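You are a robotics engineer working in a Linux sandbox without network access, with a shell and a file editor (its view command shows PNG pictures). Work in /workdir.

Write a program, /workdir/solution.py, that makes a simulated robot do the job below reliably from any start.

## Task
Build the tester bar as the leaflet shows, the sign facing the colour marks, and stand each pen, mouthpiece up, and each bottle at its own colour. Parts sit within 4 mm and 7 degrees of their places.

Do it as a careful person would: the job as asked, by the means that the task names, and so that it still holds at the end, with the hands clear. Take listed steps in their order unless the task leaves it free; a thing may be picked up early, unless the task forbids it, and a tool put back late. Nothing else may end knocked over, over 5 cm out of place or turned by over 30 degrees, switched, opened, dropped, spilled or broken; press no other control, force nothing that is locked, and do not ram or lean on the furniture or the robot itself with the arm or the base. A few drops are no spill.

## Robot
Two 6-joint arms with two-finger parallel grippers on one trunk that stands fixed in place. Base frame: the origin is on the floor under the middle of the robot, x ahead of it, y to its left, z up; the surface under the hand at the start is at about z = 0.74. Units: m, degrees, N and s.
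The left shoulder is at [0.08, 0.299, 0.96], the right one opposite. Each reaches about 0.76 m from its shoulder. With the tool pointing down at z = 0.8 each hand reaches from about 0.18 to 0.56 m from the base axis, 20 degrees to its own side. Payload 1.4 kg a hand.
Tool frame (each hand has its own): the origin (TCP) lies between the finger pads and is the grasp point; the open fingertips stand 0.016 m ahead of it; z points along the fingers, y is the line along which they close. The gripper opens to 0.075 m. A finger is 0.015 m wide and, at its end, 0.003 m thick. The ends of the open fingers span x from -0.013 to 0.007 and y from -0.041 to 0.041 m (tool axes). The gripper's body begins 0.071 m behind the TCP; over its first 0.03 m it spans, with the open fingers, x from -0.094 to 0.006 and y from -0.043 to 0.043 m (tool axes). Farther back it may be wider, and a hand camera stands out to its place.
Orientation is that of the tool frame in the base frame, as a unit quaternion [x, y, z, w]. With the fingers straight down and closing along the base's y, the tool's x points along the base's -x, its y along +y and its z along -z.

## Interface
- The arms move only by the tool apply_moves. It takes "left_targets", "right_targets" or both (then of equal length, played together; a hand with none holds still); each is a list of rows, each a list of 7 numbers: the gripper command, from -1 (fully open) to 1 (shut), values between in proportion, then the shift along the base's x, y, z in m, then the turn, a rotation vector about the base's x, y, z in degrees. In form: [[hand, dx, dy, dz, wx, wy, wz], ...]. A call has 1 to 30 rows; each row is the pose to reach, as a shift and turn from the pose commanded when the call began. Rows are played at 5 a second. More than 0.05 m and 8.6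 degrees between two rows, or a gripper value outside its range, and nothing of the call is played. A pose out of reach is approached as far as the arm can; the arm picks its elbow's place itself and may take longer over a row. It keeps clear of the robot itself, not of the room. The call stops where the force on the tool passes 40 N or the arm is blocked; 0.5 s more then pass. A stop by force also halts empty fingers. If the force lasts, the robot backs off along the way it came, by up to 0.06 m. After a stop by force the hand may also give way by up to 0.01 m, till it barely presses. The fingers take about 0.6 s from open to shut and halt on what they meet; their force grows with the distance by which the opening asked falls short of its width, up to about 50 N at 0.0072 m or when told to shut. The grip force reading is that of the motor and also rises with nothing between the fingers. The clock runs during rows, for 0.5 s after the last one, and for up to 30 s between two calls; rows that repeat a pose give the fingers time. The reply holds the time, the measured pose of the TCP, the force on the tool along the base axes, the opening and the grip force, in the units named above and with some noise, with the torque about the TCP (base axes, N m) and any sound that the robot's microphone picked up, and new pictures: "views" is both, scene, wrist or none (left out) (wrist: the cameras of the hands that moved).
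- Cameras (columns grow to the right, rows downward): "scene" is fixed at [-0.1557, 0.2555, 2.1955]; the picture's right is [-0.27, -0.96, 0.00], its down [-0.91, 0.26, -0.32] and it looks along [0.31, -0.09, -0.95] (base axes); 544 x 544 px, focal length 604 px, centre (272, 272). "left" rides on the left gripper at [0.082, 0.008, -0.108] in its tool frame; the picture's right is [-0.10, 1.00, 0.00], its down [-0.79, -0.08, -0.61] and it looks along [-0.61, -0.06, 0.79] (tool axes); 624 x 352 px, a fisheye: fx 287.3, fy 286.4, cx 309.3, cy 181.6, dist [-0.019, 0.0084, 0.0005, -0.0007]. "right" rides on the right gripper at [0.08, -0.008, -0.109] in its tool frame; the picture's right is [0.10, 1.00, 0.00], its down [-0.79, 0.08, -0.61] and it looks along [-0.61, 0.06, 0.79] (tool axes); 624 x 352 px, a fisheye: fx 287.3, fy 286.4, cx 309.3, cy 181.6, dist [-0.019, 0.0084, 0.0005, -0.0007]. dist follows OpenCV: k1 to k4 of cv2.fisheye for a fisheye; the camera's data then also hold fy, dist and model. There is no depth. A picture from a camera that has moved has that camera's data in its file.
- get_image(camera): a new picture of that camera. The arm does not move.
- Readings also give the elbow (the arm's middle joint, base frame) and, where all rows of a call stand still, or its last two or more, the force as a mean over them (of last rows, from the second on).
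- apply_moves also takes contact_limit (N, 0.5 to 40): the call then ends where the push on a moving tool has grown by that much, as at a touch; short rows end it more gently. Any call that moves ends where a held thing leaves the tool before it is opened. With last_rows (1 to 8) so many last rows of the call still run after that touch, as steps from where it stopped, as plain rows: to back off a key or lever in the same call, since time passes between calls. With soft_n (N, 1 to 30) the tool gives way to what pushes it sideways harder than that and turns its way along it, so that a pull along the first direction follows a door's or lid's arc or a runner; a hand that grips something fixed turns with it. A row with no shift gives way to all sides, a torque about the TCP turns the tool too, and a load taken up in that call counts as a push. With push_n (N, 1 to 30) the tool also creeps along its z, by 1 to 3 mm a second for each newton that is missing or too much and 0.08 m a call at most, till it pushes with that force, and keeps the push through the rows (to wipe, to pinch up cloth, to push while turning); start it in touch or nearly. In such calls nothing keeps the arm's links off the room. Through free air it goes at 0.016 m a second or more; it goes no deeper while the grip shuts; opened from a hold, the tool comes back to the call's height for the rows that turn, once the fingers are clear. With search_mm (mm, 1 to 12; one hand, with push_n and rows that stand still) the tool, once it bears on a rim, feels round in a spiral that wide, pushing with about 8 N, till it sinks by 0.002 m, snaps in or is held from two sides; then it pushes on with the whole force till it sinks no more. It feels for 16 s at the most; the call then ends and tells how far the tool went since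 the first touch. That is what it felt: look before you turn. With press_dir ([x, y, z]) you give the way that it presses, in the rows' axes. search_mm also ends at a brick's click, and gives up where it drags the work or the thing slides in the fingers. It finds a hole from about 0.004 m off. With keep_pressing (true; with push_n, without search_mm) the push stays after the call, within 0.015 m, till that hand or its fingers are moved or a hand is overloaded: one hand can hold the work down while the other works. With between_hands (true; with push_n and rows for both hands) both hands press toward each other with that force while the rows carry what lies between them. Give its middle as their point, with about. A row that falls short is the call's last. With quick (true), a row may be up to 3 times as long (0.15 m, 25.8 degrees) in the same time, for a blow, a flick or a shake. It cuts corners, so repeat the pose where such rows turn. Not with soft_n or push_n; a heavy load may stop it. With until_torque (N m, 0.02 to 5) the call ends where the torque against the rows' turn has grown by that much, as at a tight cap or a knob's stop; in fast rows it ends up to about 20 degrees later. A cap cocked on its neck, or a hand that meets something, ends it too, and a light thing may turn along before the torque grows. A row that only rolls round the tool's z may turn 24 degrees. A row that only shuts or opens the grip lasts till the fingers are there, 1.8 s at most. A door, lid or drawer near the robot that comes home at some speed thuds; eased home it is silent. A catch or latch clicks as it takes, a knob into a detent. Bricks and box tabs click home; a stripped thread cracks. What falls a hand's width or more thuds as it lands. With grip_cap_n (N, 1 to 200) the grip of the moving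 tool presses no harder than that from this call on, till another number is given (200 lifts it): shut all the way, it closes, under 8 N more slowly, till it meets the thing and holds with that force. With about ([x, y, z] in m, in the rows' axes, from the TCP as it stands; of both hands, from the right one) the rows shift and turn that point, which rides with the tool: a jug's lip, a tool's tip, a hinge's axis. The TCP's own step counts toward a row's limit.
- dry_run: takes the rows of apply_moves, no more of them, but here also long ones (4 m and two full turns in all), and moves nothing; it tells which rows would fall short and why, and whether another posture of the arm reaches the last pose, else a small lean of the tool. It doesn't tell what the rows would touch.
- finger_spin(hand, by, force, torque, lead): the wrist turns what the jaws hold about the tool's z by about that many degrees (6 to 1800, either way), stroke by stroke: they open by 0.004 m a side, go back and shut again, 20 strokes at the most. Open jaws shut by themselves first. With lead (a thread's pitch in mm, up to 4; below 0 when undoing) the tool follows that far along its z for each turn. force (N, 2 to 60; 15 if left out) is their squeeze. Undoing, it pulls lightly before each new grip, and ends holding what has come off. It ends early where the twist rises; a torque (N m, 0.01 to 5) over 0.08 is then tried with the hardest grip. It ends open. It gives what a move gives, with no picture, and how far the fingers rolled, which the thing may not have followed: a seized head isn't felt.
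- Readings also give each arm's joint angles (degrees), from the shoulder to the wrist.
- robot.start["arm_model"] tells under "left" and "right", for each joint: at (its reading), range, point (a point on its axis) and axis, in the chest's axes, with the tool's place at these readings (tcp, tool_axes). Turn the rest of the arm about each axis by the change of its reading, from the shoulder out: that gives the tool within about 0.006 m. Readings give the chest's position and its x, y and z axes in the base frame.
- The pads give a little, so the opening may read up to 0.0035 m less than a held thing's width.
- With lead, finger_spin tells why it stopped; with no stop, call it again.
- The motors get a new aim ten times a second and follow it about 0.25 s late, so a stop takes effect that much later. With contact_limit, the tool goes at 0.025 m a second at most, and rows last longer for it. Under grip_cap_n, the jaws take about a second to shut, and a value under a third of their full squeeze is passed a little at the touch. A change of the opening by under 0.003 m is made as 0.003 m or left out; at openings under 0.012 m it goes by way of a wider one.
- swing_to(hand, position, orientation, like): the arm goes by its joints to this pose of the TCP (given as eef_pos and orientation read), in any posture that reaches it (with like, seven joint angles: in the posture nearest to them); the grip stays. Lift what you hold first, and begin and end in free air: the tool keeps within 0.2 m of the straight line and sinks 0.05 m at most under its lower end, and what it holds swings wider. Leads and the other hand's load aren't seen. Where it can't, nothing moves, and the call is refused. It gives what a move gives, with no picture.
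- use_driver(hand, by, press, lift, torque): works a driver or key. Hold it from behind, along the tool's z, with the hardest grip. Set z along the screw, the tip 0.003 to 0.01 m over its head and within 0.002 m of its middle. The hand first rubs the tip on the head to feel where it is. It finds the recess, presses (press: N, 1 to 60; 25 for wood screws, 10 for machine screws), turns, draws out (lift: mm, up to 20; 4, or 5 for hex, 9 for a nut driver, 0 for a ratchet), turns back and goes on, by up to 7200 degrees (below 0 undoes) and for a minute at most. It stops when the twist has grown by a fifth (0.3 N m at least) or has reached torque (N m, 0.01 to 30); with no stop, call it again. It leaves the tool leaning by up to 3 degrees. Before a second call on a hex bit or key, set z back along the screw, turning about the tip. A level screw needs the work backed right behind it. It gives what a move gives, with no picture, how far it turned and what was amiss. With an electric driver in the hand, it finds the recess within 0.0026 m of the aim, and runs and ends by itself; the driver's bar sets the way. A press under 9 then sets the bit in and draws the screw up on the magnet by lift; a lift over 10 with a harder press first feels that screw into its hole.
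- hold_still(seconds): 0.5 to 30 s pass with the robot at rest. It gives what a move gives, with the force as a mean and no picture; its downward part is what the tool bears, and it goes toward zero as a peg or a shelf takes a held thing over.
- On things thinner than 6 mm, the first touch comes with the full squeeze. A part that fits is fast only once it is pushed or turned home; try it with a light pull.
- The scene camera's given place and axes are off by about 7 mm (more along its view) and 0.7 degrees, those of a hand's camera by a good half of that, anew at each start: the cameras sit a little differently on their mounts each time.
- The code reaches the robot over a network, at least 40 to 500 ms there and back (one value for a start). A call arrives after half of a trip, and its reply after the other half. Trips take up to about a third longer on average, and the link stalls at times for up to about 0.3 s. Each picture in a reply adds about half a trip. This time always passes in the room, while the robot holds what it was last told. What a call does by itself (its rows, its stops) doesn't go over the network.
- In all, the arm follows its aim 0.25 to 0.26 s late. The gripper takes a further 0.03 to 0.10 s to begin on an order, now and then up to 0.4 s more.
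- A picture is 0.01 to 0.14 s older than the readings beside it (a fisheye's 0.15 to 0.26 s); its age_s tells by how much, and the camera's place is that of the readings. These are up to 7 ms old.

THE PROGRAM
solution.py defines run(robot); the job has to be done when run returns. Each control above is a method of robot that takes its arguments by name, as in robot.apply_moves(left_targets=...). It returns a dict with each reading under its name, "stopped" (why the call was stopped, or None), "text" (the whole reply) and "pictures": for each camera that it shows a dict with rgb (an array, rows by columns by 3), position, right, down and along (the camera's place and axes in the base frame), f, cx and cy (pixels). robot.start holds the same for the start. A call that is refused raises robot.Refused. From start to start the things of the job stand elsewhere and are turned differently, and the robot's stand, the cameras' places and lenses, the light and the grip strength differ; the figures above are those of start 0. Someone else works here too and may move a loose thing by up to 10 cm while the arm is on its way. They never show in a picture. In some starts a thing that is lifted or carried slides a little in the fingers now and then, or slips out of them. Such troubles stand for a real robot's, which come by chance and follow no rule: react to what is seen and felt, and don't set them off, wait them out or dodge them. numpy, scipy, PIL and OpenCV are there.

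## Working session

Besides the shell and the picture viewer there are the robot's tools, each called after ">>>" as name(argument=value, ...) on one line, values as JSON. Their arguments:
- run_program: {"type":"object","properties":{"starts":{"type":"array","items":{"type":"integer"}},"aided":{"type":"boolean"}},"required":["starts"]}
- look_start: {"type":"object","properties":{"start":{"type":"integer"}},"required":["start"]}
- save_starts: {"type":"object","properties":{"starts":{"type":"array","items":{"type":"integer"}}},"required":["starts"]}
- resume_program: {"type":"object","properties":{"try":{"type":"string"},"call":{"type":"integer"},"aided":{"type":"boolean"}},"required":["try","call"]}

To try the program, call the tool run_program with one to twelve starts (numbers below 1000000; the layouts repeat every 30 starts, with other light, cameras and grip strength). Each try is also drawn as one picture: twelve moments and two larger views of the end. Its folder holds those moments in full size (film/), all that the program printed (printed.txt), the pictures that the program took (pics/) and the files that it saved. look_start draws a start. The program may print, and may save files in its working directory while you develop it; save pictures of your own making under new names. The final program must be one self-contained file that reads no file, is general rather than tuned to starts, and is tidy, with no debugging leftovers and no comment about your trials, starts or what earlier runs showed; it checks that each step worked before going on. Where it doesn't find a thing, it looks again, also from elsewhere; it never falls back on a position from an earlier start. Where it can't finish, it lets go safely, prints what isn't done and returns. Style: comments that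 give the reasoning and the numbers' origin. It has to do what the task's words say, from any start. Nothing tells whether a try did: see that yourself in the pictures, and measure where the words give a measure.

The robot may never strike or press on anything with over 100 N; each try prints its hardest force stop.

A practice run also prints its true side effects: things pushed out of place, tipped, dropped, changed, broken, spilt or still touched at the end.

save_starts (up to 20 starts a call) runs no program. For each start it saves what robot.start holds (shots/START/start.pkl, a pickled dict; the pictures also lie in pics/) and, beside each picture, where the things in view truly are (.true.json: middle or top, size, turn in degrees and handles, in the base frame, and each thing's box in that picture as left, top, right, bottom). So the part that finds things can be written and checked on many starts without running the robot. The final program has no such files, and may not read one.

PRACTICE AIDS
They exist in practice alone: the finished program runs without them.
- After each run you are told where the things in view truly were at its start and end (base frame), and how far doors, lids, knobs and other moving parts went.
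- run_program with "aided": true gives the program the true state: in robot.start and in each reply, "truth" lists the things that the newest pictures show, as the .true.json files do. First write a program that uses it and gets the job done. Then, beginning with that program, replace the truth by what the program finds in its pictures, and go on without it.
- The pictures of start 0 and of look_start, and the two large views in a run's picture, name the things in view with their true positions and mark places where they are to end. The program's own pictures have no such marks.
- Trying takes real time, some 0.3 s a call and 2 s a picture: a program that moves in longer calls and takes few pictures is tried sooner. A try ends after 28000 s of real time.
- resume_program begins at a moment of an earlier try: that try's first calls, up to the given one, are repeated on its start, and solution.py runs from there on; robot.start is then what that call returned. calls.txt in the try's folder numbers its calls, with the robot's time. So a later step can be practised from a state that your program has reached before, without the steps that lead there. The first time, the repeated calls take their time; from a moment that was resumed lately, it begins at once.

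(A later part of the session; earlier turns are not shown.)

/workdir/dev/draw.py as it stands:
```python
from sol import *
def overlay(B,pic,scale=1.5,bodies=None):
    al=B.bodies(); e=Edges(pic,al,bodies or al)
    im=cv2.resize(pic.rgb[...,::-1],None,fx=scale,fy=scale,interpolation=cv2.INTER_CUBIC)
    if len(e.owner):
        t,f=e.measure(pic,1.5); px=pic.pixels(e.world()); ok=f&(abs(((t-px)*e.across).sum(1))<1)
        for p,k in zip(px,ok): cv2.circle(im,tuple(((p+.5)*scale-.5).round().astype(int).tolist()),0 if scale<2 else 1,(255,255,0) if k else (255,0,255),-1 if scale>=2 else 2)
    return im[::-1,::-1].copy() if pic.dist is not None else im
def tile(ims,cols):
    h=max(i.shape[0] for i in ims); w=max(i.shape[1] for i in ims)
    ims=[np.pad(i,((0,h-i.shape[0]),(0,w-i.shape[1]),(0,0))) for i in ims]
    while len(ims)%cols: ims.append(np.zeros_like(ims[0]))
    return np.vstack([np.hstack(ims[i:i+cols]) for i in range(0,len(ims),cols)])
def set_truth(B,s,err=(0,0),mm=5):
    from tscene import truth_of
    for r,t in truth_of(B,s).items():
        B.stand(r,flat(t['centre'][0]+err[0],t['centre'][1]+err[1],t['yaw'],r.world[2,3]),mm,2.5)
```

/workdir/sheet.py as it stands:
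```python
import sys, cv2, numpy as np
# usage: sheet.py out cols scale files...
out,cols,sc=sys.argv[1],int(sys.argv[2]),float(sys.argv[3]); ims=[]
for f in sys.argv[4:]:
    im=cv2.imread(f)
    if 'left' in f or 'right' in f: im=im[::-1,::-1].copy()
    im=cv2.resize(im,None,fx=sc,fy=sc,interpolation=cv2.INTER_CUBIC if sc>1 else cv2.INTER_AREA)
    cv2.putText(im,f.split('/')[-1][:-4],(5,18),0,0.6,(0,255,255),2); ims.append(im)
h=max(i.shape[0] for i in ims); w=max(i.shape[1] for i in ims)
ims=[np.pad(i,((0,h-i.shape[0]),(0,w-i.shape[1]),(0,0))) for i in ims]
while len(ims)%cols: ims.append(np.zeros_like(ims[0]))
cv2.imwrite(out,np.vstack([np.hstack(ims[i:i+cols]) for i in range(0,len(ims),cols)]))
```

```bash
cd /workdir && cat src/50_plan.py; cat dev/devrun.py; cat show.sh
```

```text
# ---------------------------------------------------------------- ways to handle each kind of part

# Heights from the base's top, as the cameras see them. Parts come to rest on its rims 1 mm above that.
SLOT_FLOOR, HOLE_FLOOR, RIM = -13.5, -5.0, 1.0
SHELF_LEVEL = SLOT_FLOOR + PANEL_BODY


class Kind:
    """How a kind of part is gripped and brought to its seat. Lengths are given in mm.

    Gates are the heights over the seat at which the part has to enter something; ends are its
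    points that do so; side is the heading, in the seat's frame, along which it is best watched."""

    def __init__(self, width, opening, grasps, lift, gates, ends=((0, 0, 0),), side=90, spins=(0,), seat_spins=(0,), tips=(0,)):
        self.width, self.opening, self.side = width * MM, opening * MM, side
        self.gates, self.ends = np.array(gates) * MM, np.array(ends) * MM
        self.grasps = [hand(np.array(point) * MM, yaw, pitch) for _, point, yaw, pitch in grasps]
        self.picks, self.puts = list(itertools.product(spins, tips)), seat_spins
        self.pick_costs = np.array([[grasp[0] + tip / 6 for _, tip in self.picks] for grasp in grasps])
        self.put_costs = np.array([(min(abs(spin), 180 - spin) / 20) ** 2 for spin in self.puts])
        self.pick_poses = np.array([[self.pick_way(grasp, *pick, lift * MM) for pick in self.picks] for grasp in self.grasps])
        self.put_poses = np.array([[self.put_way(grasp, spin) for spin in self.puts] for grasp in self.grasps])

    @staticmethod
    def pick_way(grasp, spin, tip, lift):
        """Tool poses in the part's frame: standing off, at the part, holding it, having drawn it out.

        A sign beyond the upright hand's reach is tipped toward the robot, about its block's front edge."""
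        edge = shift(0, -25 * MM, -6 * MM)
        tipped = edge @ turn("x", tip) @ inverse(edge)
        entry = pose((tipped @ grasp)[:3, :3], grasp[:3, 3])
        poses = [entry @ shift(z=-0.055), entry, tipped @ grasp, tipped @ shift(z=lift) @ grasp]
        return turn("z", spin) @ np.array(poses)

    def put_way(self, grasp, spin):
        """Tool poses in the seat's frame: hovering, at the first gate, home, withdrawn."""
        poses = [shift(z=self.gates[0] + 0.025) @ grasp, shift(z=self.gates[0]) @ grasp, grasp, grasp @ shift(z=-0.05)]
        return turn("z", spin) @ np.array(poses)


# A grasp is its cost, the TCP in the part's frame, and the hand's heading and pitch there. The heights
# keep the fingertips, 17 mm on, clear of the table (shelf), the shelf (pen) and the base (panel, bottle).
ROUND = dict(spins=range(0, 360, 12), seat_spins=(0, -10, 10, -22, 22))
LONG = [(-SLOT_X, 0, 0), (SLOT_X, 0, 0)]
KINDS = {
    "side panel": Kind(6, 26, [((pitch / 45) ** 2, (0, -4, 46), yaw, pitch) for yaw in (90, -90) for pitch in (0, 15, 30, 45)],
                       lift=35, gates=[RIM - SLOT_FLOOR], ends=[(0, -30, 0), (0, 30, 0)], side=180),
    "shelf": Kind(42, 62, [((pitch / 35) ** 2, (0, 0, 6.5), 0, pitch) for pitch in (0, 15, 30, -15, -30)],
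                  lift=30, gates=[TAB_TOP - PANEL_BODY], ends=LONG, spins=(0, 180), seat_spins=(0, 180)),
    "sign": Kind(4, 26, [((pitch / 35) ** 2, (0, 0, 78), yaw, pitch) for yaw in (0, 180) for pitch in range(-45, 46, 15)],
                 lift=30, gates=[PANEL_TOP - PANEL_BODY + NOTCH, NOTCH], ends=LONG, tips=range(0, 31, 3)),
    "pen": Kind(14, 32, [(((pitch - 30) / 22) ** 2, (0, 0, 95), 90, pitch) for pitch in range(25, 66, 5)],
                lift=45, gates=[SHELF_LEVEL + 6 - HOLE_FLOOR, RIM - HOLE_FLOOR], **ROUND),
    "bottle": Kind(21.5, 34, [(((pitch - 40) / 20) ** 2, (0, 0, 34), 90, pitch) for pitch in (32, 40, 48, -20)],
                   lift=30, gates=[RIM - HOLE_FLOOR], **ROUND),
}

Plan = collections.namedtuple("Plan", "cost arm grasp pick put")
NO_PLAN = Plan(np.inf, None, 0, 0, 0)

# The base is too wide for the fingers. They go 5 mm into two bottle holes, or into one and before the front edge.
BASE_GRIPS = [(opening * MM, hand(np.array([x, y, -5]) * MM, yaw + flip, pitch) @ shift(z=-0.016), cost + (pitch - 15) ** 2 / 900)
              for xs, y, yaw, opening, cost in (((-40, 0, 40), BOTTLE_ROW, 90, 75, 0), ((-80, -40, 0, 40, 80), -52, 0, 36, 0.5))
              for x in xs for flip in (0, 180) for pitch in (0, 18, 36)]


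class Planner(Rig):
    """Chooses the arm and the grasp for each part, and where the base is to lie for all of them."""

    def __init__(self, robot):
        super().__init__(robot)
        self.shunned = collections.Counter()  # extra cost of the grasps that went wrong

    def seat(self, part):
        """The part's place in the base's frame, as the leaflet shows it."""
        if part.name == "side panel":
            place = (SLOT_X * (2 * self.bench.panels.index(part) - 1), SLOT_Y, SLOT_FLOOR)
        elif part.name == "shelf":
            place = (0, SLOT_Y + TAB_Y, SHELF_LEVEL)
        elif part.name == "sign":
            place = (0, SLOT_Y + FORK_Y, SHELF_LEVEL - NOTCH)
        else:
            place = (PITCH * (list(COLOURS).index(part.colour) - 2), PEN_ROW if part.name == "pen" else BOTTLE_ROW, HOLE_FLOOR)
        return shift(*np.array(place) * MM)

    def penalty(self, arm, postures, opening, obstacles):
        """Cost of passing near things; some grasps are meant to come within 4 mm of the table."""
        least = min(self.clearance(arm, q, opening, obstacles, floor=TABLE_Z - 0.01) for q in postures)
        return np.inf if least < 2.5 * MM else max(0, 1 - least / (14 * MM)) ** 2 * 5

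    def picks(self, part):
        """Postures and costs of taking a part, by arm, grasp and pick. A part in hand keeps its grasp."""
        kind = KINDS[part.name]
        postures = np.array([arm.solve(part.world @ kind.pick_poses) for arm in self.arms])
        costs = strain(postures).max(-1) + kind.pick_costs
        for k, arm in enumerate(self.arms):
            costs[k] += np.array([self.shunned[part, arm, grasp] for grasp in range(len(kind.grasps))])[:, None]
            if arm.held is part:
                costs[:], costs[k, arm.plan.grasp, 0] = np.inf, 0
                break
            if arm.held:
                costs[k] = np.inf
        return postures, costs

    def choose(self, part, seat=None):
        """The cheapest way to take a part and, given a seat, to bring it there. Room is only checked for the favourites."""
        kind = KINDS[part.name]
        obstacles = self.obstacles([part] + [part.parent] * (part.parent is not self.bench.base))
        pick_postures, pick_costs = self.picks(part)
        put_postures = np.array([arm.solve((part.world if seat is None else seat) @ kind.put_poses) for arm in self.arms])
        put_costs = strain(put_postures).max(-1) + kind.put_costs
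        postures, costs, checked = (pick_postures, put_postures), (pick_costs, put_costs), set()
        if any(arm.held is part for arm in self.arms):
            checked.update((0, *index) for index in np.ndindex(pick_costs.shape))
        if seat is None:
            put_costs[:] = 0
            checked.update((1, *index) for index in np.ndindex(put_costs.shape))
        while True:
            total = pick_costs.min(-1) + put_costs.min(-1)
            k, grasp = np.unravel_index(total.argmin(), total.shape)
            if total[k, grasp] == np.inf:
                return NO_PLAN
            best = [(stage, k, grasp, costs[stage][k, grasp].argmin()) for stage in (0, 1)]
            if checked.issuperset(best):
                return Plan(total[k, grasp], self.arms[k], grasp, best[0][3], best[1][3])
            stage, *index = next(option for option in best if option not in checked)
            costs[stage][tuple(index)] += self.penalty(self.arms[k], postures[stage][tuple(index)], kind.opening, obstacles)
            checked.add((stage, *index))

    def rehearse(self, parts, base_pose, skip=()):
        """Cost of bringing these parts to the base if it lay there, and some bottles stood elsewhere."""
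        base = self.bench.base
        kept = [(node, (node.parent, node.local, node.lost)) for node in [base, *parts, *skip]]
        base.local, total = inverse(base.parent.world) @ base_pose, 0.0
        for bottle in skip:
            bottle.lost = True
        for part in parts:
            if part not in skip and not part.lost and total < np.inf:
                total += self.choose(part, base_pose @ self.seat(part)).cost
                part.parent, part.local = base, self.seat(part)
        for node, state in kept:
            node.parent, node.local, node.lost = state
        return total

    def outline(self, root):
        """Points round a thing's shadow on the table."""
        corners = np.vstack([apply(body.world, body.corners)[:, :2] for body in self.bench.family(root)])
        corners = corners[ConvexHull(corners).vertices]
        return np.vstack([np.linspace(a, b, int(np.linalg.norm(b - a) / 0.01) + 1, endpoint=False)
                          for a, b in zip(corners, np.roll(corners, -1, 0))])

    @staticmethod
    def base_gaps(poses, points):
        """Distances of points on the table from the base's outline, for each of its poses."""
        local = (points - poses[:, None, :2, 3]) @ poses[:, :2, :2]
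        beyond = np.abs(local) - (0.13, 0.06)
        return np.linalg.norm(np.maximum(beyond, 0), axis=-1) + np.minimum(beyond.max(-1), 0)

    def plan_slide(self, parts):
        """The poses through which to slide the base to a good place, and the bottles that are in its way."""
        bench, now = self.bench, self.bench.base.world
        axes = [c + 0.015 * np.arange(min((low - c) // 0.015, 0), max((high - c) // 0.015, 0) + 1)
                for c, low, high in zip(now[:2, 3], (0.27, -0.08), (0.54, 0.36))] + [yaw_of(now) + np.arange(0, 360, 7.5)]
        poses = np.array([flat(*place, now[2, 3]) for place in itertools.product(*axes)])
        start = np.abs(poses - now).sum((1, 2)).argmin()
        standing = [root for root in bench.roots if root.parent is bench.table and not root.lost and root is not bench.base]
        bottles = [root for root in standing if root.name == "bottle"]
        points = np.vstack([self.outline(root) for root in standing if root not in bottles])
        # A bottle that only the steep grasp can take has to be stood elsewhere first, wherever the base goes.
        awkward = [bottle for bottle in bottles if self.choose(bottle).cost > 9]
        bottles = [bottle for bottle in bottles if bottle not in awkward]
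        gap = np.concatenate([self.base_gaps(some, points).min(1) for some in np.array_split(poses, 60)])
        bottle_gaps = self.base_gaps(poses, np.reshape([bottle.world[:2, 3] for bottle in bottles], (-1, 2))) - BOTTLE_RADIUS * MM
        # The dragged base strays by about a centimetre. Its middle has to stay well on the table.
        free = (gap > min(6 * MM, gap[start] - MM)) & (bench.over_table(poses[:, :2, 3]) > min(0.05, bench.over_table(now[:2, 3]) - MM))
        toll = 1 + 12 * np.maximum(1 - gap / 0.02, 0) ** 2 + 2 * (bottle_gaps < 0.02).sum(1)
        grid = np.arange(len(poses)).reshape([len(axis) for axis in axes])
        links = []
        for step in itertools.product((-1, 0, 1), repeat=3):
            inner = tuple(slice(max(k, 0), n + min(k, 0)) for k, n in zip(step[:2], grid.shape))
            a, b = grid[inner].ravel(), np.roll(grid, step, (0, 1, 2))[inner].ravel()
            links.append(np.c_[a, b, np.linalg.norm(step) * (toll[a] + toll[b]) / 2][free[a] & free[b] & (a != b)])
        a, b, length = np.vstack(links).T
        lengths, before = dijkstra(coo_matrix((length, (a.astype(int), b.astype(int))), (len(poses),) * 2),
                                   indices=start, return_predecessors=True)
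        # Where it is to stay, all of its holes have to be over the table, and the marks toward the robot.
        holes = poses @ np.array([[x, y, 0, 1] for x in (-0.11, 0.11) for y in (-0.03, 0.04)]).T
        goals = np.flatnonzero((lengths < np.inf) & (poses[:, 0, 1] > 0) & (poses[:, 0, 3] < 0.5)
                               & (bench.over_table(holes[:, :2].transpose(0, 2, 1)).min(1) > 0))
        costs = 0.06 * lengths[goals] + 1.5 * (bottle_gaps[goals] < 0.035).sum(1) + 3 * np.maximum(1 - gap[goals] / 0.03, 0)
        for part in [part for part in parts if part not in awkward and not part.lost]:
            kind, seats = KINDS[part.name], poses[goals] @ self.seat(part)
            cheapest = np.full(len(goals), np.inf)
            for arm, picks in zip(self.arms, self.picks(part)[1].min(-1)):
                for grasp in np.flatnonzero(picks < picks.min() + 2):
                    q = arm.solve(seats[:, None, None] @ kind.put_poses[grasp, :, ::2])
                    cheapest = np.minimum(cheapest, picks[grasp] + (strain(q).max(-1) + kind.put_costs).min(1))
            goals, costs = goals[cheapest < np.inf], (costs + cheapest)[cheapest < np.inf]
        # So far only reach was weighed; the best of these places are rehearsed with all that stands around.
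        tried, options = [], []
        for goal in goals[np.argsort(costs)]:
            if len(options) == 3 or len(tried) == 40:
                break
            if any(np.all(np.less(apart(poses[goal], other), (0.025, 10))) for other in tried):
                continue
            tried.append(poses[goal])
            way = [goal]
            while way[0] != start:
                way.insert(0, before[way[0]])
            blocking = awkward + [bottle for bottle, gaps in zip(bottles, bottle_gaps[way].T)
                                  if len(way) > 1 and (gaps.min() < min(0.016, gaps[0] - MM) or gaps[-1] < 0.025)]
            cost = self.rehearse(parts, poses[goal], blocking) + 0.06 * lengths[goal] + 2.5 * len(blocking)
            if cost < np.inf:
                options.append((cost, poses[way], blocking))
        if not options:
            raise Trouble("there is no place for the base from which all parts can be reached")
        return min(options, key=lambda option: option[0])[1:]

    def plan_stroke(self, way):
        """The grip that takes the base farthest along its way: the arm, the opening, the grip, the poses."""
        obstacles, options = self.obstacles([self.bench.base]), []
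        for arm, (opening, grip, cost) in itertools.product([arm for arm in self.arms if not arm.held], BASE_GRIPS):
            q = arm.solve(np.r_[[way[0] @ shift(z=0.045) @ grip], way @ grip])
            good = np.cumprod((joint_room(q) > 6) & (np.abs(q[:, 4] - 90) < 40)).sum()
            if good > 2:
                options.append((good - 2 * cost - 2 * strain(q[:good]).mean(), good, arm, opening, grip, q))
        best = (-np.inf,)
        for merit, good, arm, opening, grip, q in sorted(options, key=lambda option: -option[0]):
            if merit > best[0]:
                # What stands on the base rides along, so it only counts at the first pose.
                clear = next((k for k in range(good) if self.clearance(
                    arm, q[k], opening, obstacles if k < 2 else self.obstacles(self.bench.family(self.bench.base))) < 6 * MM), good)
                if clear > 2 and merit - good + clear > best[0]:
                    best = (merit - good + clear, arm, opening, grip, way[:clear - 1])
        if len(best) == 1:
            raise Trouble("no hand can get a hold of the base")
        return best[1:]
"""dev wrapper: logging, checkpoints, overlays"""
import sys,os,json,pickle,time,traceback
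sys.path.insert(0,'/workdir/dev')
import sol
from sol import *
from draw import overlay
np.set_printoptions(precision=4,suppress=True,linewidth=200,legacy='1.25')
class Proxy:
    def __init__(s,r): s.r=r; s.n=0; s.start=r.start; s.Refused=r.Refused; s.truth=r.start.get('truth'); s.t=0
    def __getattr__(s,name):
        f=getattr(s.r,name)
        def g(**k):
            s.n+=1; out=f(**k)
            if out.get('truth'): s.truth=out['truth']
            s.t=out.get('time_s',s.t); s.last=out
            if out.get('stopped'): print('   STOP',out['text'][:300])
            return out
        return g
class Dev(Job):
    def __getstate__(s): return {k:v for k,v in s.__dict__.items() if k not in('robot','pend')}
    def flush(s):
        p=getattr(s,'pend',None)
        if p: cv2.imwrite('o%03d.jpg'%p[0],overlay(s.bench,p[1],1.5),[1,88]); s.pend=None
    def picture(s,arm=None):
        s.flush(); p=super().picture(arm); s.pend=(s.robot.n,p); print(' [pic %d %s t=%.0f]'%(s.robot.n,arm.side if arm else 'scene',s.robot.t)); return p
    def call(s,name,**k): s.flush(); return super().call(name,**k)
    def save(s,tag):
        s.flush(); s.ncall=s.robot.n; pickle.dump(s,open('ck_%d.pkl'%s.robot.n,'wb')); print('== CK',s.robot.n,tag,'cpu %.0f'%time.process_time(),flush=True)
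    def step(s,parts):
        s.save('next '+label(parts[0]))
        if parts[0].lost and s.stop_lost: raise KeyboardInterrupt
        super().step(parts)
    stop_lost=True
    def true(s,name):
        return [t for t in s.robot.truth or [] if name in t['name']]
def begin(robot,ck=None):
    sys.stdout=open('out.txt','w',buffering=1); R=Proxy(robot)
    if ck: J=pickle.load(open(ck,'rb')); J.robot=R; R.n=J.ncall
    else: J=Dev(R)
    return J
def refresh(J):
    """give a pickled job the current shapes"""
    B=J.bench; N=Bench()
    for a,b in zip(B.nodes,N.nodes):
        if a.solids:
            a.solids=b.solids; a.samples=b.samples; a.corners=b.corners; a.hull=b.hull; a.centre=b.centre; a.radius=b.radius; a.__dict__.pop('skin',None)
            if a.colour: a.paint(a.colour)
    for arm in J.arms:
        for n,sol_ in [(arm.palm,palm_shape())]+[(f,finger_shape(k)) for k,f in arm.fingers.items()]:
            n.solids=sol_; n.samples=np.vstack([s.samples for s in sol_])

def whole(robot,ck=None):
    J=begin(robot,ck); t=time.time()
    try:
        if ck: refresh(J)
        else: J.survey()
        J.work(); print('DONE',len(J.done))
    except BaseException: traceback.print_exc(file=sys.stdout)
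    J.save('end'); print('wall %.0f'%(time.time()-t))
#!/bin/sh
sed 's/array//g; s/[()]//g; s/  */ /g; s/\[ /[/g; s/ ,/,/g' $1/out.txt | tr '\n' '~' | sed 's/ \[pic \([0-9]*\) \([a-z]\)[a-z]* t=[0-9]*\]~/#\1\2 /g; s/observe [a-z]* //g; s/True //g' | tr '~' '\n'
```

```bash
cd /workdir && cat src/60_job.py
```

```text
# ---------------------------------------------------------------- the job

GRIPPED = spread((1.5, 0.5, 1.5), (0.5, 1.5, 0.5))  # in the tool's frame: the pads fix all but their own plane
SLIDING = spread((5, 0.3, 5), (0.5, 7, 0.5))
UP = np.array([0, 0, 1.0])
OVERVIEWS = [("right", 10), ("right", 45), ("left", 25), ("left", -20)]  # headings that together cover the table


def label(part):
    return f"{part.colour} {part.name}" if part.colour else part.name


class Job(Planner):
    """The steps of the job, each checked by a picture."""

    def __init__(self, robot):
        super().__init__(robot)
        bench = self.bench
        self.parts = [*bench.panels, bench.shelf, bench.sign, *bench.pens, *bench.bottles]  # in the leaflet's order
        self.done = set()
        self.arranged = None  # where the base lay when all parts were found to be in reach
        self.tints = {}

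    # ------------------------------------------------------------ finding everything

    def survey(self):
        """Find all things from above, confirm them with the hands' cameras, and read the colours."""
        bench = self.bench
        for arm in self.arms:  # the fingers in the picture tell how the camera sits
            self.locate(Picture(self.robot.start["pictures"][arm.side], arm.camera), arm.palm)
        for arm in self.arms:
            self.park(arm, 88)
        scene = self.picture()
        bench.sweep(scene, (0.47, 0.13), (0.32, 0.65), 36)
        bench.measure_table(scene)
        self.confirm(set(bench.roots) - {bench.leaflet})
        for group in (bench.pens, bench.bottles):
            for part in group:
                for aside in (0, 35, -35):
                    if self.tints.get(part, [0])[0] < 40:
                        self.note_tints(self.look_at(self.root_of(part), self.arms[1], aside=aside), [part])
            for part, name in zip(group, name_colours(np.array([self.tints[part][1] for part in group]))):
                part.paint(name)
            DEBUG([(part.colour, round(self.tints[part][0])) for part in group])

    def confirm(self, doubtful):
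        """Look over the table until these things have been seen; from the second round on, search for them."""
        bench = self.bench
        for round_, (side, yaw) in itertools.product(range(3), OVERVIEWS):
            arm, yaw = self.arms[list(SIDES).index(side)], yaw + (0, 12, -15)[round_]
            ahead = flat(*shoulder(side)[:2], yaw)
            self.travel(arm, arm.solve(hand(apply(ahead, (0.26, 0, 1.04)), yaw, 10)))
            picture = self.picture(arm)
            if round_:
                for root in doubtful:
                    root.lost = True
                bench.sweep(picture, apply(ahead, (0.4, 0, 0))[:2], (0.24, 0.24), 48)
            doubtful -= {root for root in bench.roots if root in doubtful and not root.lost
                         and self.in_view(picture, root) and self.find(picture, root)}
            if side == "right":  # the two cameras' casts differ
                self.note_tints(picture, [part for part in bench.pens + bench.bottles if self.root_of(part) not in doubtful])
            DEBUG("unseen", [root.name for root in doubtful])
            if not doubtful:
                return
        for root in doubtful:
            root.lost = True
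        raise Trouble("not found: " + ", ".join(label(root) for root in doubtful))

    def note_tints(self, picture, parts):
        """Keep each part's tint from the picture that shows the most of it."""
        for part in parts:
            new = tint(picture, self.bench.bodies(), part, 0)
            self.tints[part] = max(self.tints.get(part, new), new, key=lambda entry: entry[0])

    def root_of(self, part):
        return part if part.parent is self.bench.table else part.parent

    def approach(self, arm, thing, poses):
        """Take the hand through poses in a thing's frame. It looks from each, as someone may move the thing."""
        root, planned = self.root_of(thing), thing.world
        self.travel(arm, arm.solve(planned @ poses[0]))
        for k, T in enumerate(poses):
            if k:
                arm.settle(thing.world @ T, tolerance=3 * MM)
            found = self.find(self.picture(arm), root)
            DEBUG("approach", found, round(self.shares[None], 2), apart(planned, thing.world))
            if not found or np.any(np.greater(apart(planned, thing.world), (0.02, 10))):
                arm.line(shift(z=0.03) @ arm.tool @ inverse(T) @ poses[0])
                self.look_at(root, arm, self.picture(arm))
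                raise Trouble(f"the {label(root)} has moved")

    # ------------------------------------------------------------ the base

    def arrange(self, parts):
        """Slide the base to where the hands can reach all its holes."""
        base = self.bench.base
        way, blocking = self.plan_slide(parts)
        DEBUG("slide", len(way), way[-1][:2, 3].round(3), round(yaw_of(way[-1])), len(blocking))
        for bottle in blocking:
            self.set_aside(bottle, way)
        if len(way) > 1:
            self.stroke(way)
        if np.all(np.less(apart(base.world, way[-1]), (0.03, 12))) and self.rehearse(parts, base.world) < np.inf:
            self.arranged = base.world

    def stroke(self, way):
        """Drag the base along its way, as far as one grip takes it."""
        base = self.bench.base
        arm, opening, grip, poses = self.plan_stroke(way)
        arm.set_grip(opening)
        self.approach(arm, base, [shift(z=0.045) @ grip, shift(z=0.012) @ grip])
        arm.settle(base.world @ grip)
        arm.set_grip(0)
        DEBUG("base width", arm.width, opening)
        held = inverse(base.world) @ arm.tool
        try:
            if not 0.011 < opening - arm.width < 0.024:  # either grip closes by about 16 mm
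                raise Trouble("the fingers missed the base's holes")
            arm.follow(arm.solve(poses[1:] @ held), 0.35)
        finally:
            arm.relax()
            lies = arm.tool @ inverse(held)
            self.bench.stand(base, flat(*lies[:2, 3], yaw_of(lies), base.world[2, 3]), 5, 3)
            arm.set_grip(opening)
            arm.line(shift(z=0.06) @ arm.tool)
        self.look_at(base, arm, self.picture(arm))

    def set_aside(self, bottle, way):
        """Stand a bottle on a free spot that is easy to reach."""
        bench = self.bench
        spots = np.array(list(itertools.product(np.arange(0.28, 0.5, 0.02), np.arange(-0.45, 0.3, 0.02))))
        others = np.vstack([self.outline(root) for root in bench.roots
                            if root.parent is bench.table and not root.lost and root is not bottle])
        room = np.minimum.reduce([cdist(spots, others).min(1), self.base_gaps(way, spots).min(0), bench.over_table(spots)])
        merit = np.minimum(room, 0.09) - 0.1 * np.linalg.norm(spots - (0.36, -0.2), axis=1)
        for k in np.argsort(-merit)[:30]:
            place = flat(*spots[k], heading("right", spots[k]) - 90, bench.table.world[2, 3])
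            plan = self.choose(bottle, place)
            if room[k] > 0.04 and plan.arm:
                if not plan.arm.held:
                    self.fetch(bottle, plan)
                return self.put(plan.arm, bench.table, inverse(bench.table.world) @ place, [])
        raise Trouble("there is no free spot for a bottle that is in the way")

    # ------------------------------------------------------------ taking a part

    def fetch(self, part, plan):
        bench, arm, kind = self.bench, plan.arm, KINDS[part.name]
        standoff, entry, held, lifted = kind.pick_poses[plan.grasp, plan.pick]
        spin, tip = kind.picks[plan.pick]
        arm.grip = kind.opening
        self.approach(arm, part, [standoff, entry @ shift(z=-0.03)])
        stood = part.world
        arm.settle(stood @ entry, tolerance=2 * MM)
        if tip:  # the far finger draws the sign's top along
            arm.grip = 0.016
            arm.line(stood @ held, 0.2)
        arm.grip = 0
        arm.send([arm.aim], rest=3)
        DEBUG("width", arm.width)
        if abs(arm.width + 0.8 * MM - kind.width) > 2.2 * MM:
            arm.set_grip(kind.opening)
            arm.line(stood @ standoff)
            raise Trouble(f"the fingers missed the {label(part)}")
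        # The pads centre the part and turn it into their plane; within that plane it stays as it stood.
        off = inverse(arm.tool) @ stood @ held
        local = shift(off[0, 3], 0, off[2, 3]) @ turn("y", rotation_vector(off)[1] / DEG) @ inverse(kind.grasps[plan.grasp])
        arm.held, arm.plan, arm.origin = part, plan, (part.parent, part.local @ turn("z", spin))
        bench.hang(part, arm.joints, arm.tool @ local, np.zeros(6))
        bench.loosen(part, GRIPPED, arm.tool)
        arm.line(shift(*(stood @ (lifted - held))[:3, 3]) @ arm.tool, 0.3)

    # ------------------------------------------------------------ putting it in its place

    def observe(self, arm, root, watcher=None):
        """Place the held part, and the thing that is to take it, anew."""
        part, found = arm.held, root is self.bench.table
        for eye in filter(None, (arm, watcher)):
            picture = self.picture(eye)
            self.bench.loosen(part, 0.3 * GRIPPED, arm.tool)
            share = self.locate(picture, part, SLIDING, arm.tool)
            found |= root is self.bench.table or self.find(picture, root)
            DEBUG("observe", eye.side, round(share, 2), found, round(self.shares[None], 2), self.report(part))
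        if not found:
            root.lost = True
            raise Trouble(f"the {root.name} is not where it was")

    def report(self, part):
        off = inverse(self.bench.base.world @ self.seat(part)) @ part.world
        return (off[:3, 3] / MM).round(1), (off[:2, 2] / DEG).round(1), round(yaw_of(off), 1)

    def sway(self, part):
        """How far the parts that guide a part have moved sideways from their own seats."""
        bench = self.bench
        guides = {"shelf": bench.panels, "sign": bench.panels, "pen": [bench.shelf]}.get(part.name, [])
        shifts = [np.zeros(3)] * (not guides)
        for guide in guides:
            point = (0, 0, PANEL_BODY * MM) if guide in bench.panels else (self.seat(part)[0, 3], 0, 0)
            shifts.append(apply(guide.world, point) - apply(bench.base.world @ self.seat(guide), point))
        return np.clip(np.mean(shifts, 0), -2 * MM, 2 * MM) * (1, 1, 0)

    def post_watcher(self, arm, target, toward, busy):
        """Bring the other hand's camera to where it sees a point. Returns that arm, or None if it cannot."""
        watcher = self.other(arm)
        for q in itertools.islice(self.viewpoints(watcher, target, 0.22, toward, busy), 0, 0 if watcher.held else 3):
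            spare, way = self.route(watcher, q)
            if spare > -0.2 * ROOMY:
                watcher.follow(way)
                return watcher
        if min(self.gap(arm, q, watcher.joints.angles) for q in busy) < ROOMY:
            self.park(watcher)
        return None

    def put(self, arm, root, place, gates):
        """Lower the held part through some gates to a place in a thing's frame, and let it go there.

        The joints stick and jump by about a millimetre, and the chamfers catch 1.4 mm. So at each gate the
        part is aimed by picture and touched down, and lifted and aimed again if it does not enter."""
        bench, part = self.bench, arm.held
        kind = KINDS[part.name]
        plan = self.choose(part, root.world @ place)
        if not plan.arm:
            raise Trouble(f"the {label(part)}'s place is out of reach")
        spin = turn("z", kind.puts[plan.put])

        def seat(height=0.0):
            guided = root is bench.base and (part.name != "pen" or height > 0.03)
            return shift(*self.sway(part) * guided + UP * height) @ root.world @ place @ spin

        def tool(height):
            return seat(height) @ inverse(part.local)

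        def misses(height=0.0):
            return apply(part.world, kind.ends) - apply(seat(height), kind.ends)

        def through(gate):
            DEBUG("  gate", round(gate / MM), (misses(gate) / MM).round(1).tolist())
            return misses(gate)[:, 2].max() < -2.8 * MM  # deeper than a chamfer

        def lean_on(height, forces):
            T = shift(z=-misses(height)[:, 2].mean()) @ arm.tool
            arm.press([(T, np.array(force)) for force in forces], apply(part.local, kind.ends.mean(0)), 1)

        hover, planned = max(gates, default=0) + 0.025, seat()
        self.travel(arm, arm.solve(tool(hover)))
        watcher = len(gates) and self.post_watcher(arm, seat(gates[0] + 0.01)[:3, 3], yaw_of(root.world) + kind.side,
                                                   arm.solve(planned @ kind.put_poses[plan.grasp, 0]))
        self.observe(arm, root, watcher)
        if np.any(np.greater(apart(planned, seat()), (0.02, 8))):
            raise Trouble(f"the {root.name} has moved")
        for gate in gates:
            for attempt in range(10):
                for look in range(3):
                    arm.settle(tool(gate + 3.5 * MM), apply(part.local, kind.ends), MM)
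                    self.observe(arm, root, None if look else watcher)
                    if np.linalg.norm(misses(gate)[:, :2], axis=1).max() < 1.2 * MM:
                        break
                if np.linalg.norm(misses(gate), axis=1).max() > 0.012:
                    arm.line(shift(z=0.025) @ arm.tool)
                    raise Trouble(f"the {label(part)} or the {root.name} has moved")
                arm.creep(apply(part.local, kind.ends), apply(seat(gate - 4 * MM), kind.ends))
                # 1.5 N sideways works a part off a chamfer; it takes 2 N to slide it on the flat.
                for forces in ([(0, 0, -2)], [(1.5 * np.cos(a), 1.5 * np.sin(a), -2.5) for a in range(13)] + [(0, 0, -2.5)]):
                    if not through(gate) and np.linalg.norm(misses(gate)[:, :2], axis=1).max() < 4 * MM:
                        lean_on(gate - 3 * MM, forces)
                if through(gate):
                    break
                arm.relax()
                arm.line(shift(z=4 * MM) @ arm.tool)
            else:
                arm.line(shift(z=hover - gate) @ arm.tool)
                raise Trouble(f"the {label(part)} does not go in")
        if not len(gates):
            arm.settle(tool(3 * MM), apply(part.local, kind.ends))
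        for force in (1, 2.5, 4):
            if misses()[:, 2].max() > 1.2 * MM:
                arm.press([(tool(-0.5 * MM), -force * UP)], apply(part.local, kind.ends.mean(0)))
                DEBUG("  push", (misses() / MM).round(1).tolist())
        arm.relax()
        if len(gates):  # only a part that is truly in stays standing when the fingers open
            self.observe(arm, root, watcher)
            if not through(gates[-1] + 0.5 * MM):
                arm.line(shift(z=hover) @ arm.tool)
                raise Trouble(f"the {label(part)} has slid in the fingers")
        height, arm.held = misses()[:, 2].mean(), None
        bench.hang(part, root, blend(root.world @ place, part.world @ inverse(spin), 0.3), spread((1, 1, max(abs(height) / MM, 1)), 1.5))
        arm.set_grip(kind.opening)
        arm.line(arm.tool @ shift(z=-0.05))
        return watcher

    def mount(self, part):
        """Bring a part to its seat, and see that it sits there."""
        base = self.bench.base
        plan = self.choose(part, base.world @ self.seat(part))
        DEBUG("plan", label(part), plan.cost, plan.arm and plan.arm.side, plan[2:])
        if not plan.arm:
            self.arranged = None
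            raise Trouble(f"the {label(part)} is out of reach")
        self.shunned[part, plan.arm, plan.grasp] += 0.7  # another try then takes another grasp
        if not plan.arm.held:
            self.fetch(part, plan)
        watcher = self.put(plan.arm, base, self.seat(part), KINDS[part.name].gates)
        shown = 0
        for eye in filter(None, (plan.arm, watcher)):
            self.find(self.picture(eye), base)
            shown = np.fmax(shown, self.shares.get(part, 0))
            DEBUG("placed", self.shares.get(part), self.report(part))
        if shown < SHOWN or not self.sits(part):
            raise Trouble(f"the {label(part)} does not sit in its place")
        self.done.add(part)

    def sits(self, part):
        """Whether a part is in its seat, to within some three quarters of the 4 mm and 7 degrees allowed."""
        off = inverse(self.bench.base.world @ self.seat(part)) @ part.world
        return np.abs(apply(off, part.centre) - part.centre).max() < 3 * MM and tilt_of(off) < 6

    # ------------------------------------------------------------ the whole

    def step(self, parts):
        bench = self.bench
        lost = {root for root in bench.roots if root.lost}
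        if lost:
            self.confirm(lost)
        elif parts[0].lost:
            raise Trouble(f"the {label(parts[0])} is lost")
        elif self.arranged is None or (np.any(np.greater(apart(self.arranged, bench.base.world), (0.02, 8)))
                                       and self.rehearse(parts, bench.base.world) == np.inf):
            self.arranged = None
            for arm in self.arms:
                if arm.held:
                    self.park(arm)
            self.arrange(parts)
        else:
            self.mount(parts[0])

    def recover(self):
        """After a trouble, see what the hands still hold."""
        for arm in self.arms:
            self.call("hold_still", seconds=0.5)
            part = arm.held
            if part and arm.width < KINDS[part.name].width / 2:
                print(f"the {label(part)} has slipped out of the fingers")
                self.bench.hang(part, self.bench.table, part.world, on_table(0, 0))
                arm.held, part.lost = None, True

    def work(self):
        tries = collections.Counter()
        while len(self.done) < len(self.parts):
            parts = [part for part in self.parts if part not in self.done]
            tries[parts[0]] += 1
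            if tries[parts[0]] > 12:
                return
            try:
                self.step(parts)
            except Trouble as trouble:
                print(trouble)
                self.recover()
        for arm in self.arms:
            self.park(arm)
```

```bash
cd /workdir && ./show.sh runs/015_start2 | head -90 | cut -c1-420; ls runs/015_start2 | head -50 | tr '\n' ' '; ls runs/015_start2/pics | head -5
```

```text
#3s leaflet 0.59; base 0.92; panel block 0.88; shelf rest 0.78; sign block 0.77; pen block 0.83; brown 0.46; green 0.65; yellow 0.8; red 0.76; blue 0.72;#5r unseen ['sign block', 'bottle']
#7r unseen ['bottle']
#9l unseen ['bottle']
#11l unseen []
#13r #15r ['green', 505, 'red', 730, 'blue', 180, 'brown', 192, 'yellow', 205]
#17r ['brown', 544, 'green', 207, 'yellow', 219, 'red', 262, 'blue', 245]
== CK 17 next side panel cpu 49
slide 9 [0.389 0.202] -117 0
#20l approach 0.99 0.0325667779151436, 3.0191309290572366
#22l the base has moved
== CK 24 next side panel cpu 63
slide 11 [0.388 0.189] -127 0
#27l approach 0.97 0.0012264843067941696, 0.20822797602563461
#29l approach 0.97 0.0012340209499991457, 0.24376512108403564
base width 0.0614 0.075
#37l == CK 37 next side panel cpu 80
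plan side panel 0.15736657144309918 left 1, 0, 0
#39l approach 0.89 0.01652087039975546, 1.2043155977134317
#41l approach 0.88 0.01616601136671565, 1.6028131846494136
width 0.0051
#47l 0.75 0.94 [0.6, 5.8, 41.7], [0.2, -0.7], 0.1
#48r 0.96 0.91 [-1.1, 5.3, 40.9], [0.1, 0.2], -0.6
#50l 0.57 0.95 [3.2, -2.4, 17.1], [0.4, 0.7], 0.3
#51r 0.86 0.89 [3., 0.5, 18.8], [0.4, 0.5], 0.3
#56l 0.69 0.95 [0.5, 0.8, 17.7], [0.2, -0. ], 0.5
 gate 14 [[-0.4, -0.2, -1.7], [-0.2, 0.1, -2.0]]
 gate 14 [[-1.3, 0.6, -5.8], [-1.0, 0.9, -6.1]]
 gate 14 [[-1.3, 0.6, -5.8], [-1.0, 0.9, -6.1]]
 push [[-0.7, 0.6, -0.2], [-0.5, 0.9, -0.3]]
#61l 0.73 0.9 [-0.6, -0.9, 0. ], [0.3, 0. ], 0.6
#62r 0.85 0.88 [-0.9, -0.6, 0. ], [0.3, 0. ], 0.5
 gate 15 [[-0.1, 0.8, -15.0], [0.2, 1.3, -15.0]]
#65l placed 0.8942307692307693 [0.1, -0.3, -0.8], [0., 0.5], -0.3
#66r placed 0.8461538461538461 [0., -0.6, -0.5], [-0., 0.2], -0.3
== CK 66 next side panel cpu 89
plan side panel 0.11283471864144914 left 1, 0, 0
#68l approach 0.93 0.0006727652250269124, 0.4085254946459006
#70l approach 0.94 0.0011902672725901406, 0.5731868799150056
width 0.0051
#77l 0.64 0.95 [-4.5, -2.9, 41.6], [0.4, -0.4], 0.3
#78r 1.0 0.92 [-4.6, -2.8, 42. ], [0.4, -0.6], 0.4
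#85l 0.71 0.95 [0.6, 0.8, 19.3], [-0.1, -0.6], 0.2
#86r 0.97 0.85 [0.4, 0.7, 19.4], [-0., -0.2], 0.3
 gate 14 [[0.0, 0.5, -3.2], [0.0, 0.6, -4.3]]
 gate 14 [[0.0, 0.5, -3.2], [0.0, 0.6, -4.3]]
 gate 14 [[0.0, 0.5, -3.2], [0.0, 0.6, -4.3]]
 push [[-0.5, 0.8, -0.2], [-0.5, 0.7, -0.4]]
#90l 0.65 0.97 [-0.2, -0.6, 0. ], [0.2, -0.1], 0.1
#91r 1.0 0.81 [-0.2, -0.5, 0. ], [0.2, -0.1], 0.1
 gate 15 [[-0.3, 0.4, -15.0], [-0.2, 0.5, -14.9]]
#94l placed 0.897196261682243 [0.1, -0.2, -0.8], [-0.2, 0.6], -0.3
#95r placed 0.9772727272727273 [0.1, -0.3, -0.5], [-0.2, -0.1], -0.3
== CK 95 next shelf cpu 96
plan shelf 0.1884824501433279 left 0, 1, 1
#98l approach 0.94 0.004665268067374979, 0.3702799326970051
#100l approach 0.92 0.004939738609284787, 0.43705071273861684
width 0.0414
#106l 0.89 0.87 [-1.1, 1.4, 38.7], [0.3, -0.5], -179.9
#107r 0.8 0.81 [-1.2, 1.9, 38.5], [0.1, -0.3], -179.9
#114l 0.94 0.93 [0.3, -1.2, 15.6], [0.4, -0.2], 180.0
#115r 0.83 0.85 [0.5, -1.1, 15.5], [0.4, -0. ], 180.0
 gate 12 [[-0.9, 0.1, -3.4], [-1.1, 0.2, -3.4]]
 gate 12 [[-0.9, 0.1, -3.4], [-1.1, 0.2, -3.4]]
 gate 12 [[-0.9, 0.1, -3.4], [-1.1, 0.2, -3.4]]
 push [[-0.5, -0.2, -0.2], [-0.5, -0.2, -0.1]]
#119l 0.93 0.93 [1., -0.8, 0.4], [-0., 0.3], 179.9
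#120r 0.79 0.83 [1.1, -0.7, 0.3], [-0.1, 0.4], 180.0
 gate 13 [[-1.3, -0.9, -12.4], [-1.2, -1.0, -13.0]]
#123l placed 0.9634703196347032 [0.8, -0.9, 0.2], [-0., -0.1], -0.1
#124r placed 0.8869565217391304 [0.8, -0.8, 0.1], [0.1, 0.2], -0.1
== CK 124 next sign cpu 102
plan sign 6.478907221060503 left 12, 10, 0
#126l approach 0.86 0.0023205306896708017, 2.654249084519605
#128l approach 0.9 0.0010035813311413434, 2.632855512810649
width 0.0033
#137l 0.65 0.92 [2.7, 1.5, 56.8], [-0.3, -0. ], 0.2
#138r 0.63 0.85 [-1.2, 1.3, 57.8], [-1., -0.], 0.4
#142l 0.69 0.94 [-2.6, -0.4, 36.1], [0., -0.], -0.2
#143r 0.75 0.83 [-9.5, -0.2, 38.1], [-0.7, -0.1], 0.2
#148l 0.68 0.92 [-2.3, -0.2, 35. ], [0.5, 0.2], -0.3
#155l 0.68 0.94 [-1.2, -0.5, 36.9], [0.8, -0.3], 0.2
 gate 34 [[-1.1, 0.4, -2.5], [-1.7, 0.9, -5.0]]
 gate 34 [[-3.1, -1.2, -6.0], [-3.3, -1.0, -6.1]]
 gate 34 [[-3.1, -1.2, -6.0], [-3.3, -1.0, -6.1]]
#162l 0.73 0.97 [0., -0.8, 10. ], [0., 0.7], 0.1
#163r 0.63 0.76 [0.1, -0.9, 10. ], [-0.3, 0.7], -0.0
 gate 8 [[0.7, 0.0, -3.1], [0.8, -0.0, -2.4]]
 gate 8 [[0.2, 0.2, -3.2], [0.2, 0.2, -2.6]]
 gate 8 [[-0.6, 0.4, -3.3], [-1.1, 0.9, -2.5]]
#170l 0.75 0.92 [-0.9, -0.4, 10.3], [0.3, 0.2], -0.0
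calls.txt ck_124.pkl ck_17.pkl ck_199.pkl ck_227.pkl ck_24.pkl ck_260.pkl ck_360.pkl ck_37.pkl ck_408.pkl ck_456.pkl ck_509.pkl ck_66.pkl ck_713.pkl ck_731.pkl ck_764.pkl ck_766.pkl ck_768.pkl ck_95.pkl film film.png o003.jpg o005.jpg o007.jpg o009.jpg o011.jpg o013.jpg o015.jpg o017.jpg o020.jpg o022.jpg o027.jpg o029.jpg o037.jpg o039.jpg o041.jpg o047.jpg o048.jpg o050.jpg o051.jpg o056.jpg o061.jpg o062.jpg o065.jpg o066.jpg o068.jpg o070.jpg o077.jpg o078.jpg o085.jpg 000_left.json
000_left.png
000_right.json
000_right.png
000_scene.json
```

View /workdir/runs/015_start2/o196.jpg

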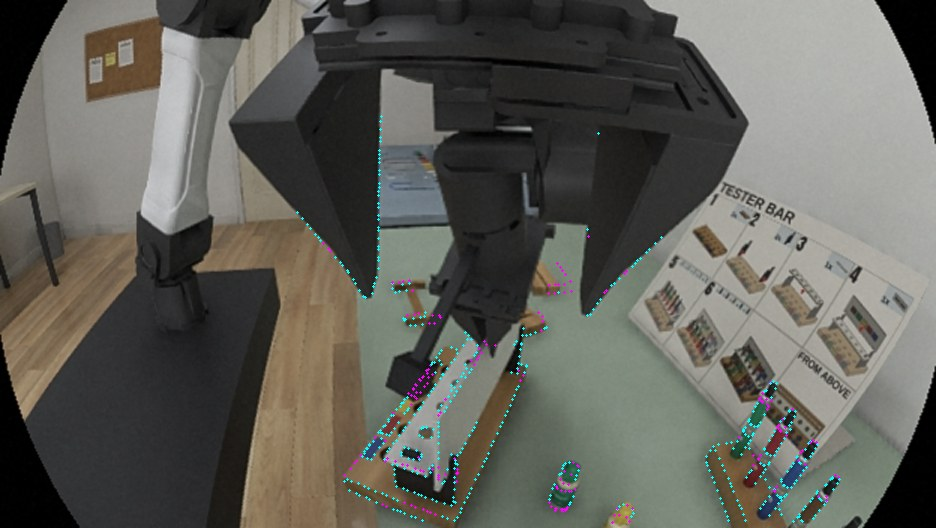

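```bash
cd /workdir && ./show.sh runs/015_start2 | sed -n 90,175p | cut -c1-300
```

```text
#170l 0.75 0.92 [-0.9, -0.4, 10.3], [0.3, 0.2], -0.0
#171r 0.69 0.77 [0.1, -0.5, 9.6], [-1.4, 0.3], 0.0
 gate 8 [[-0.8, 0.2, -6.2], [-0.8, 0.4, -0.6]]
 gate 8 [[-1.7, 0.6, -6.8], [-1.3, 0.4, -0.6]]
 gate 8 [[-1.8, 0.6, -6.7], [-1.3, 0.3, -0.6]]
#180l 0.72 0.92 [-2.9, -0., 11.5], [0.9, -0.2], -0.0
#181r 0.71 0.77 [-2., -0.1, 11.7], [0.8, -0.2], -0.2
#188l 0.76 0.93 [0.1, -0.2, 11.8], [0.6, 0.4], 0.0
 gate 8 [[-0.7, -0.7, -0.8], [-0.7, -0.7, -3.0]]
 gate 8 [[-2.2, -2.0, -3.1], [-2.1, -2.1, -3.3]]
 gate 8 [[-2.2, -2.0, -3.1], [-2.1, -2.1, -3.3]]
 push [[-0.3, -0.5, 4.1], [-0.4, -0.4, 4.7]]
 push [[-0.6, -0.7, 3.7], [-0.8, -0.5, 4.3]]
 push [[-0.7, -1.1, 3.8], [-1.2, -0.8, 4.5]]
#195l 0.73 0.92 [0.4, -0.1, 4.8], [0.1, -0.1], 0.0
#196r 0.75 0.77 [1.5, -0.1, 5.4], [-0.6, -0.1], -0.1
 gate 8 [[-1.4, -2.0, -4.3], [-1.7, -1.8, -1.9]]
the sign has slid in the fingers
== CK 199 next sign cpu 118
plan sign 0.4188658367939968 left 12, 0, 0
#202l 0.7 0.94 [-1.2, 3.9, 57. ], [0.4, -0.8], 0.2
#203r 0.77 0.89 [-1., 4.1, 57.2], [0.5, -0.9], 0.2
#207l 0.73 0.93 [-0.1, -0.1, 36.9], [0.2, -0.1], -0.1
#208r 0.8 0.87 [-0.1, -0., 37. ], [0.2, -0.1], -0.0
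 gate 34 [[0.7, -1.6, -3.8], [0.3, -1.2, -3.7]]
 gate 34 [[0.7, -1.6, -3.8], [0.3, -1.2, -3.7]]
 gate 34 [[0.7, -1.6, -3.8], [0.3, -1.2, -3.7]]
#212l 0.75 0.93 [0.4, -0.3, 11.9], [0., 0.2], -0.0
#213r 0.78 0.86 [0.5, -0.2, 12. ], [0., 0.1], -0.0
#215l 0.72 0.92 [-0.2, -0.1, 10.7], [0.1, 0.5], 0.0
 gate 8 [[0.1, 0.5, -2.3], [0.3, 0.3, -2.6]]
 gate 8 [[-0.2, 1.0, -2.5], [0.0, 0.8, -3.1]]
 gate 8 [[-0.1, 2.2, -2.8], [0.3, 1.8, -3.8]]
 push [[0.4, 1.3, 5.4], [0.6, 1.2, 4.2]]
 push [[0.4, 1.0, 4.9], [0.3, 1.1, 3.9]]
 push [[0.3, 1.1, 4.8], [0.3, 1.2, 3.8]]
#223l 0.75 0.92 [-1.7, -0.2, 4.9], [0.4, 0. ], -0.1
#224r 0.78 0.87 [-1.8, -0.1, 5. ], [0.4, -0. ], 0.0
 gate 8 [[0.0, 0.6, -2.7], [0.1, 0.5, -4.2]]
the sign has slid in the fingers
== CK 227 next sign cpu 127
plan sign 0.41926288366069636 left 12, 0, 0
#230l 0.66 0.94 [-2.1, 2.2, 60.7], [0.5, -0.2], -0.0
#231r 0.7 0.85 [-2.9, 2.5, 61.1], [-0.1, -0.4], 0.0
#235l 0.69 0.92 [-1.5, 0., 37.2], [0.1, -0.2], 0.1
#236r 0.72 0.84 [-2.2, 0.1, 37.5], [-0.1, -0.3], 0.1
#240l 0.75 0.91 [-1.9, -0.6, 37.4], [0.2, -0.2], 0.0
#243l 0.73 0.92 [-1.1, -0., 37.6], [0.2, -0.2], 0.0
 gate 34 [[-0.3, -0.1, -4.3], [-0.2, -0.2, -4.5]]
 gate 34 [[-0.3, -0.1, -4.3], [-0.2, -0.2, -4.5]]
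 gate 34 [[-0.3, -0.1, -4.3], [-0.2, -0.2, -4.5]]
#247l 0.72 0.93 [-0.2, -0.4, 11.3], [-0.1, 0.5], -0.1
#248r 0.65 0.78 [-0.2, -0.6, 11.6], [-0.3, 0.4], -0.1
 gate 8 [[0.3, 1.8, -2.3], [1.0, 1.2, -1.9]]
 gate 8 [[-0.2, 1.5, -2.6], [0.2, 1.2, -2.3]]
 gate 8 [[-0.5, 1.5, -2.9], [-0.2, 1.3, -2.8]]
 push [[-0.0, 0.1, 5.3], [-0.2, 0.2, 5.1]]
 push [[-0.3, -0.2, 5.1], [-0.6, 0.1, 4.9]]
 push [[-0.4, 0.1, 4.8], [-0.6, 0.2, 4.8]]
#256l 0.74 0.93 [-1., -0., 5.2], [0.1, -0.4], -0.0
#257r 0.7 0.76 [-0.9, 0., 5.5], [-0.2, -0.4], -0.1
 gate 8 [[0.1, -0.2, -3.5], [-0.3, 0.1, -2.6]]
the sign has slid in the fingers
== CK 260 next sign cpu 137
plan sign 0.41904496845229944 left 12, 0, 0
#263l 0.68 0.94 [-1., 1.3, 59. ], [0.3, -0.3], 0.0
#264r 0.69 0.88 [-0.6, 1.8, 59.4], [-0.2, -0.6], -0.0
#270l 0.74 0.93 [-1.1, -1.1, 36.8], [0.2, -0. ], -0.1
#271r 0.76 0.86 [-1.3, -1.1, 37.3], [-0., -0.1], -0.2
#274l 0.7 0.92 [-1.2, 1.2, 37.8], [0.2, -0.5], 0.0
#276l 0.67 0.93 [-0.9, 0.7, 37.9], [0.3, -0.4], 0.0
 gate 34 [[-1.2, 0.7, -4.0], [-1.1, 0.7, -4.4]]
 gate 34 [[-1.2, 0.7, -4.0], [-1.1, 0.7, -4.4]]
 gate 34 [[-1.2, 0.7, -4.0], [-1.1, 0.7, -4.4]]
#280l 0.74 0.92 [-0.3, -0.3, 11.3], [0.1, 0.3], -0.1
#281r 0.71 0.8 [-0.5, -0.5, 11.8], [-0.2, 0.2], -0.2
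 gate 8 [[0.1, 0.6, -2.9], [0.6, 0.2, -2.1]]
 gate 8 [[-0.7, 0.7, -3.1], [-0.4, 0.5, -2.4]]
 gate 8 [[-1.3, 1.0, -3.3], [-0.7, 0.5, -2.3]]
#288l 0.74 0.92 [-0.5, -0.2, 11. ], [0.1, 0.2], -0.1
#289r 0.65 0.8 [-0.6, -0.2, 11.3], [-0.1, 0.1], -0.2
 gate 8 [[-0.5, 1.1, -3.2], [0.3, 0.5, -2.2]]
 gate 8 [[-0.9, 0.5, -3.4], [-0.4, 0.2, -2.5]]
 gate 8 [[-1.0, 0.7, -3.5], [-0.5, 0.3, -2.4]]
#296l 0.73 0.91 [-0.6, -0.1, 11.1], [0.1, 0.3], -0.0
#297r 0.62 0.8 [-0.4, -0.1, 11.2], [-0.1, 0.2], -0.1
```

```bash
cd /workdir && python3 sheet.py /tmp/a.png 2 0.8 runs/015_start2/o162.jpg runs/015_start2/o163.jpg runs/015_start2/o195.jpg runs/015_start2/o138.jpg; cat dev/draw.py; ls runs/015_start2/pics | wc -l
```

```text
from sol import *
def overlay(B,pic,scale=1.5,bodies=None):
    al=B.bodies(); e=Edges(pic,al,bodies or al)
    im=cv2.resize(pic.rgb[...,::-1],None,fx=scale,fy=scale,interpolation=cv2.INTER_CUBIC)
    if len(e.owner):
        t,f=e.measure(pic,1.5); px=pic.pixels(e.world()); ok=f&(abs(((t-px)*e.across).sum(1))<1)
        for p,k in zip(px,ok): cv2.circle(im,tuple(((p+.5)*scale-.5).round().astype(int).tolist()),0 if scale<2 else 1,(255,255,0) if k else (255,0,255),-1 if scale>=2 else 2)
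    return im[::-1,::-1].copy() if pic.dist is not None else im
def tile(ims,cols):
    h=max(i.shape[0] for i in ims); w=max(i.shape[1] for i in ims)
    ims=[np.pad(i,((0,h-i.shape[0]),(0,w-i.shape[1]),(0,0))) for i in ims]
    while len(ims)%cols: ims.append(np.zeros_like(ims[0]))
    return np.vstack([np.hstack(ims[i:i+cols]) for i in range(0,len(ims),cols)])
def set_truth(B,s,err=(0,0),mm=5):
    from tscene import truth_of
    for r,t in truth_of(B,s).items():
        B.stand(r,flat(t['centre'][0]+err[0],t['centre'][1]+err[1],t['yaw'],r.world[2,3]),mm,2.5)
378
```

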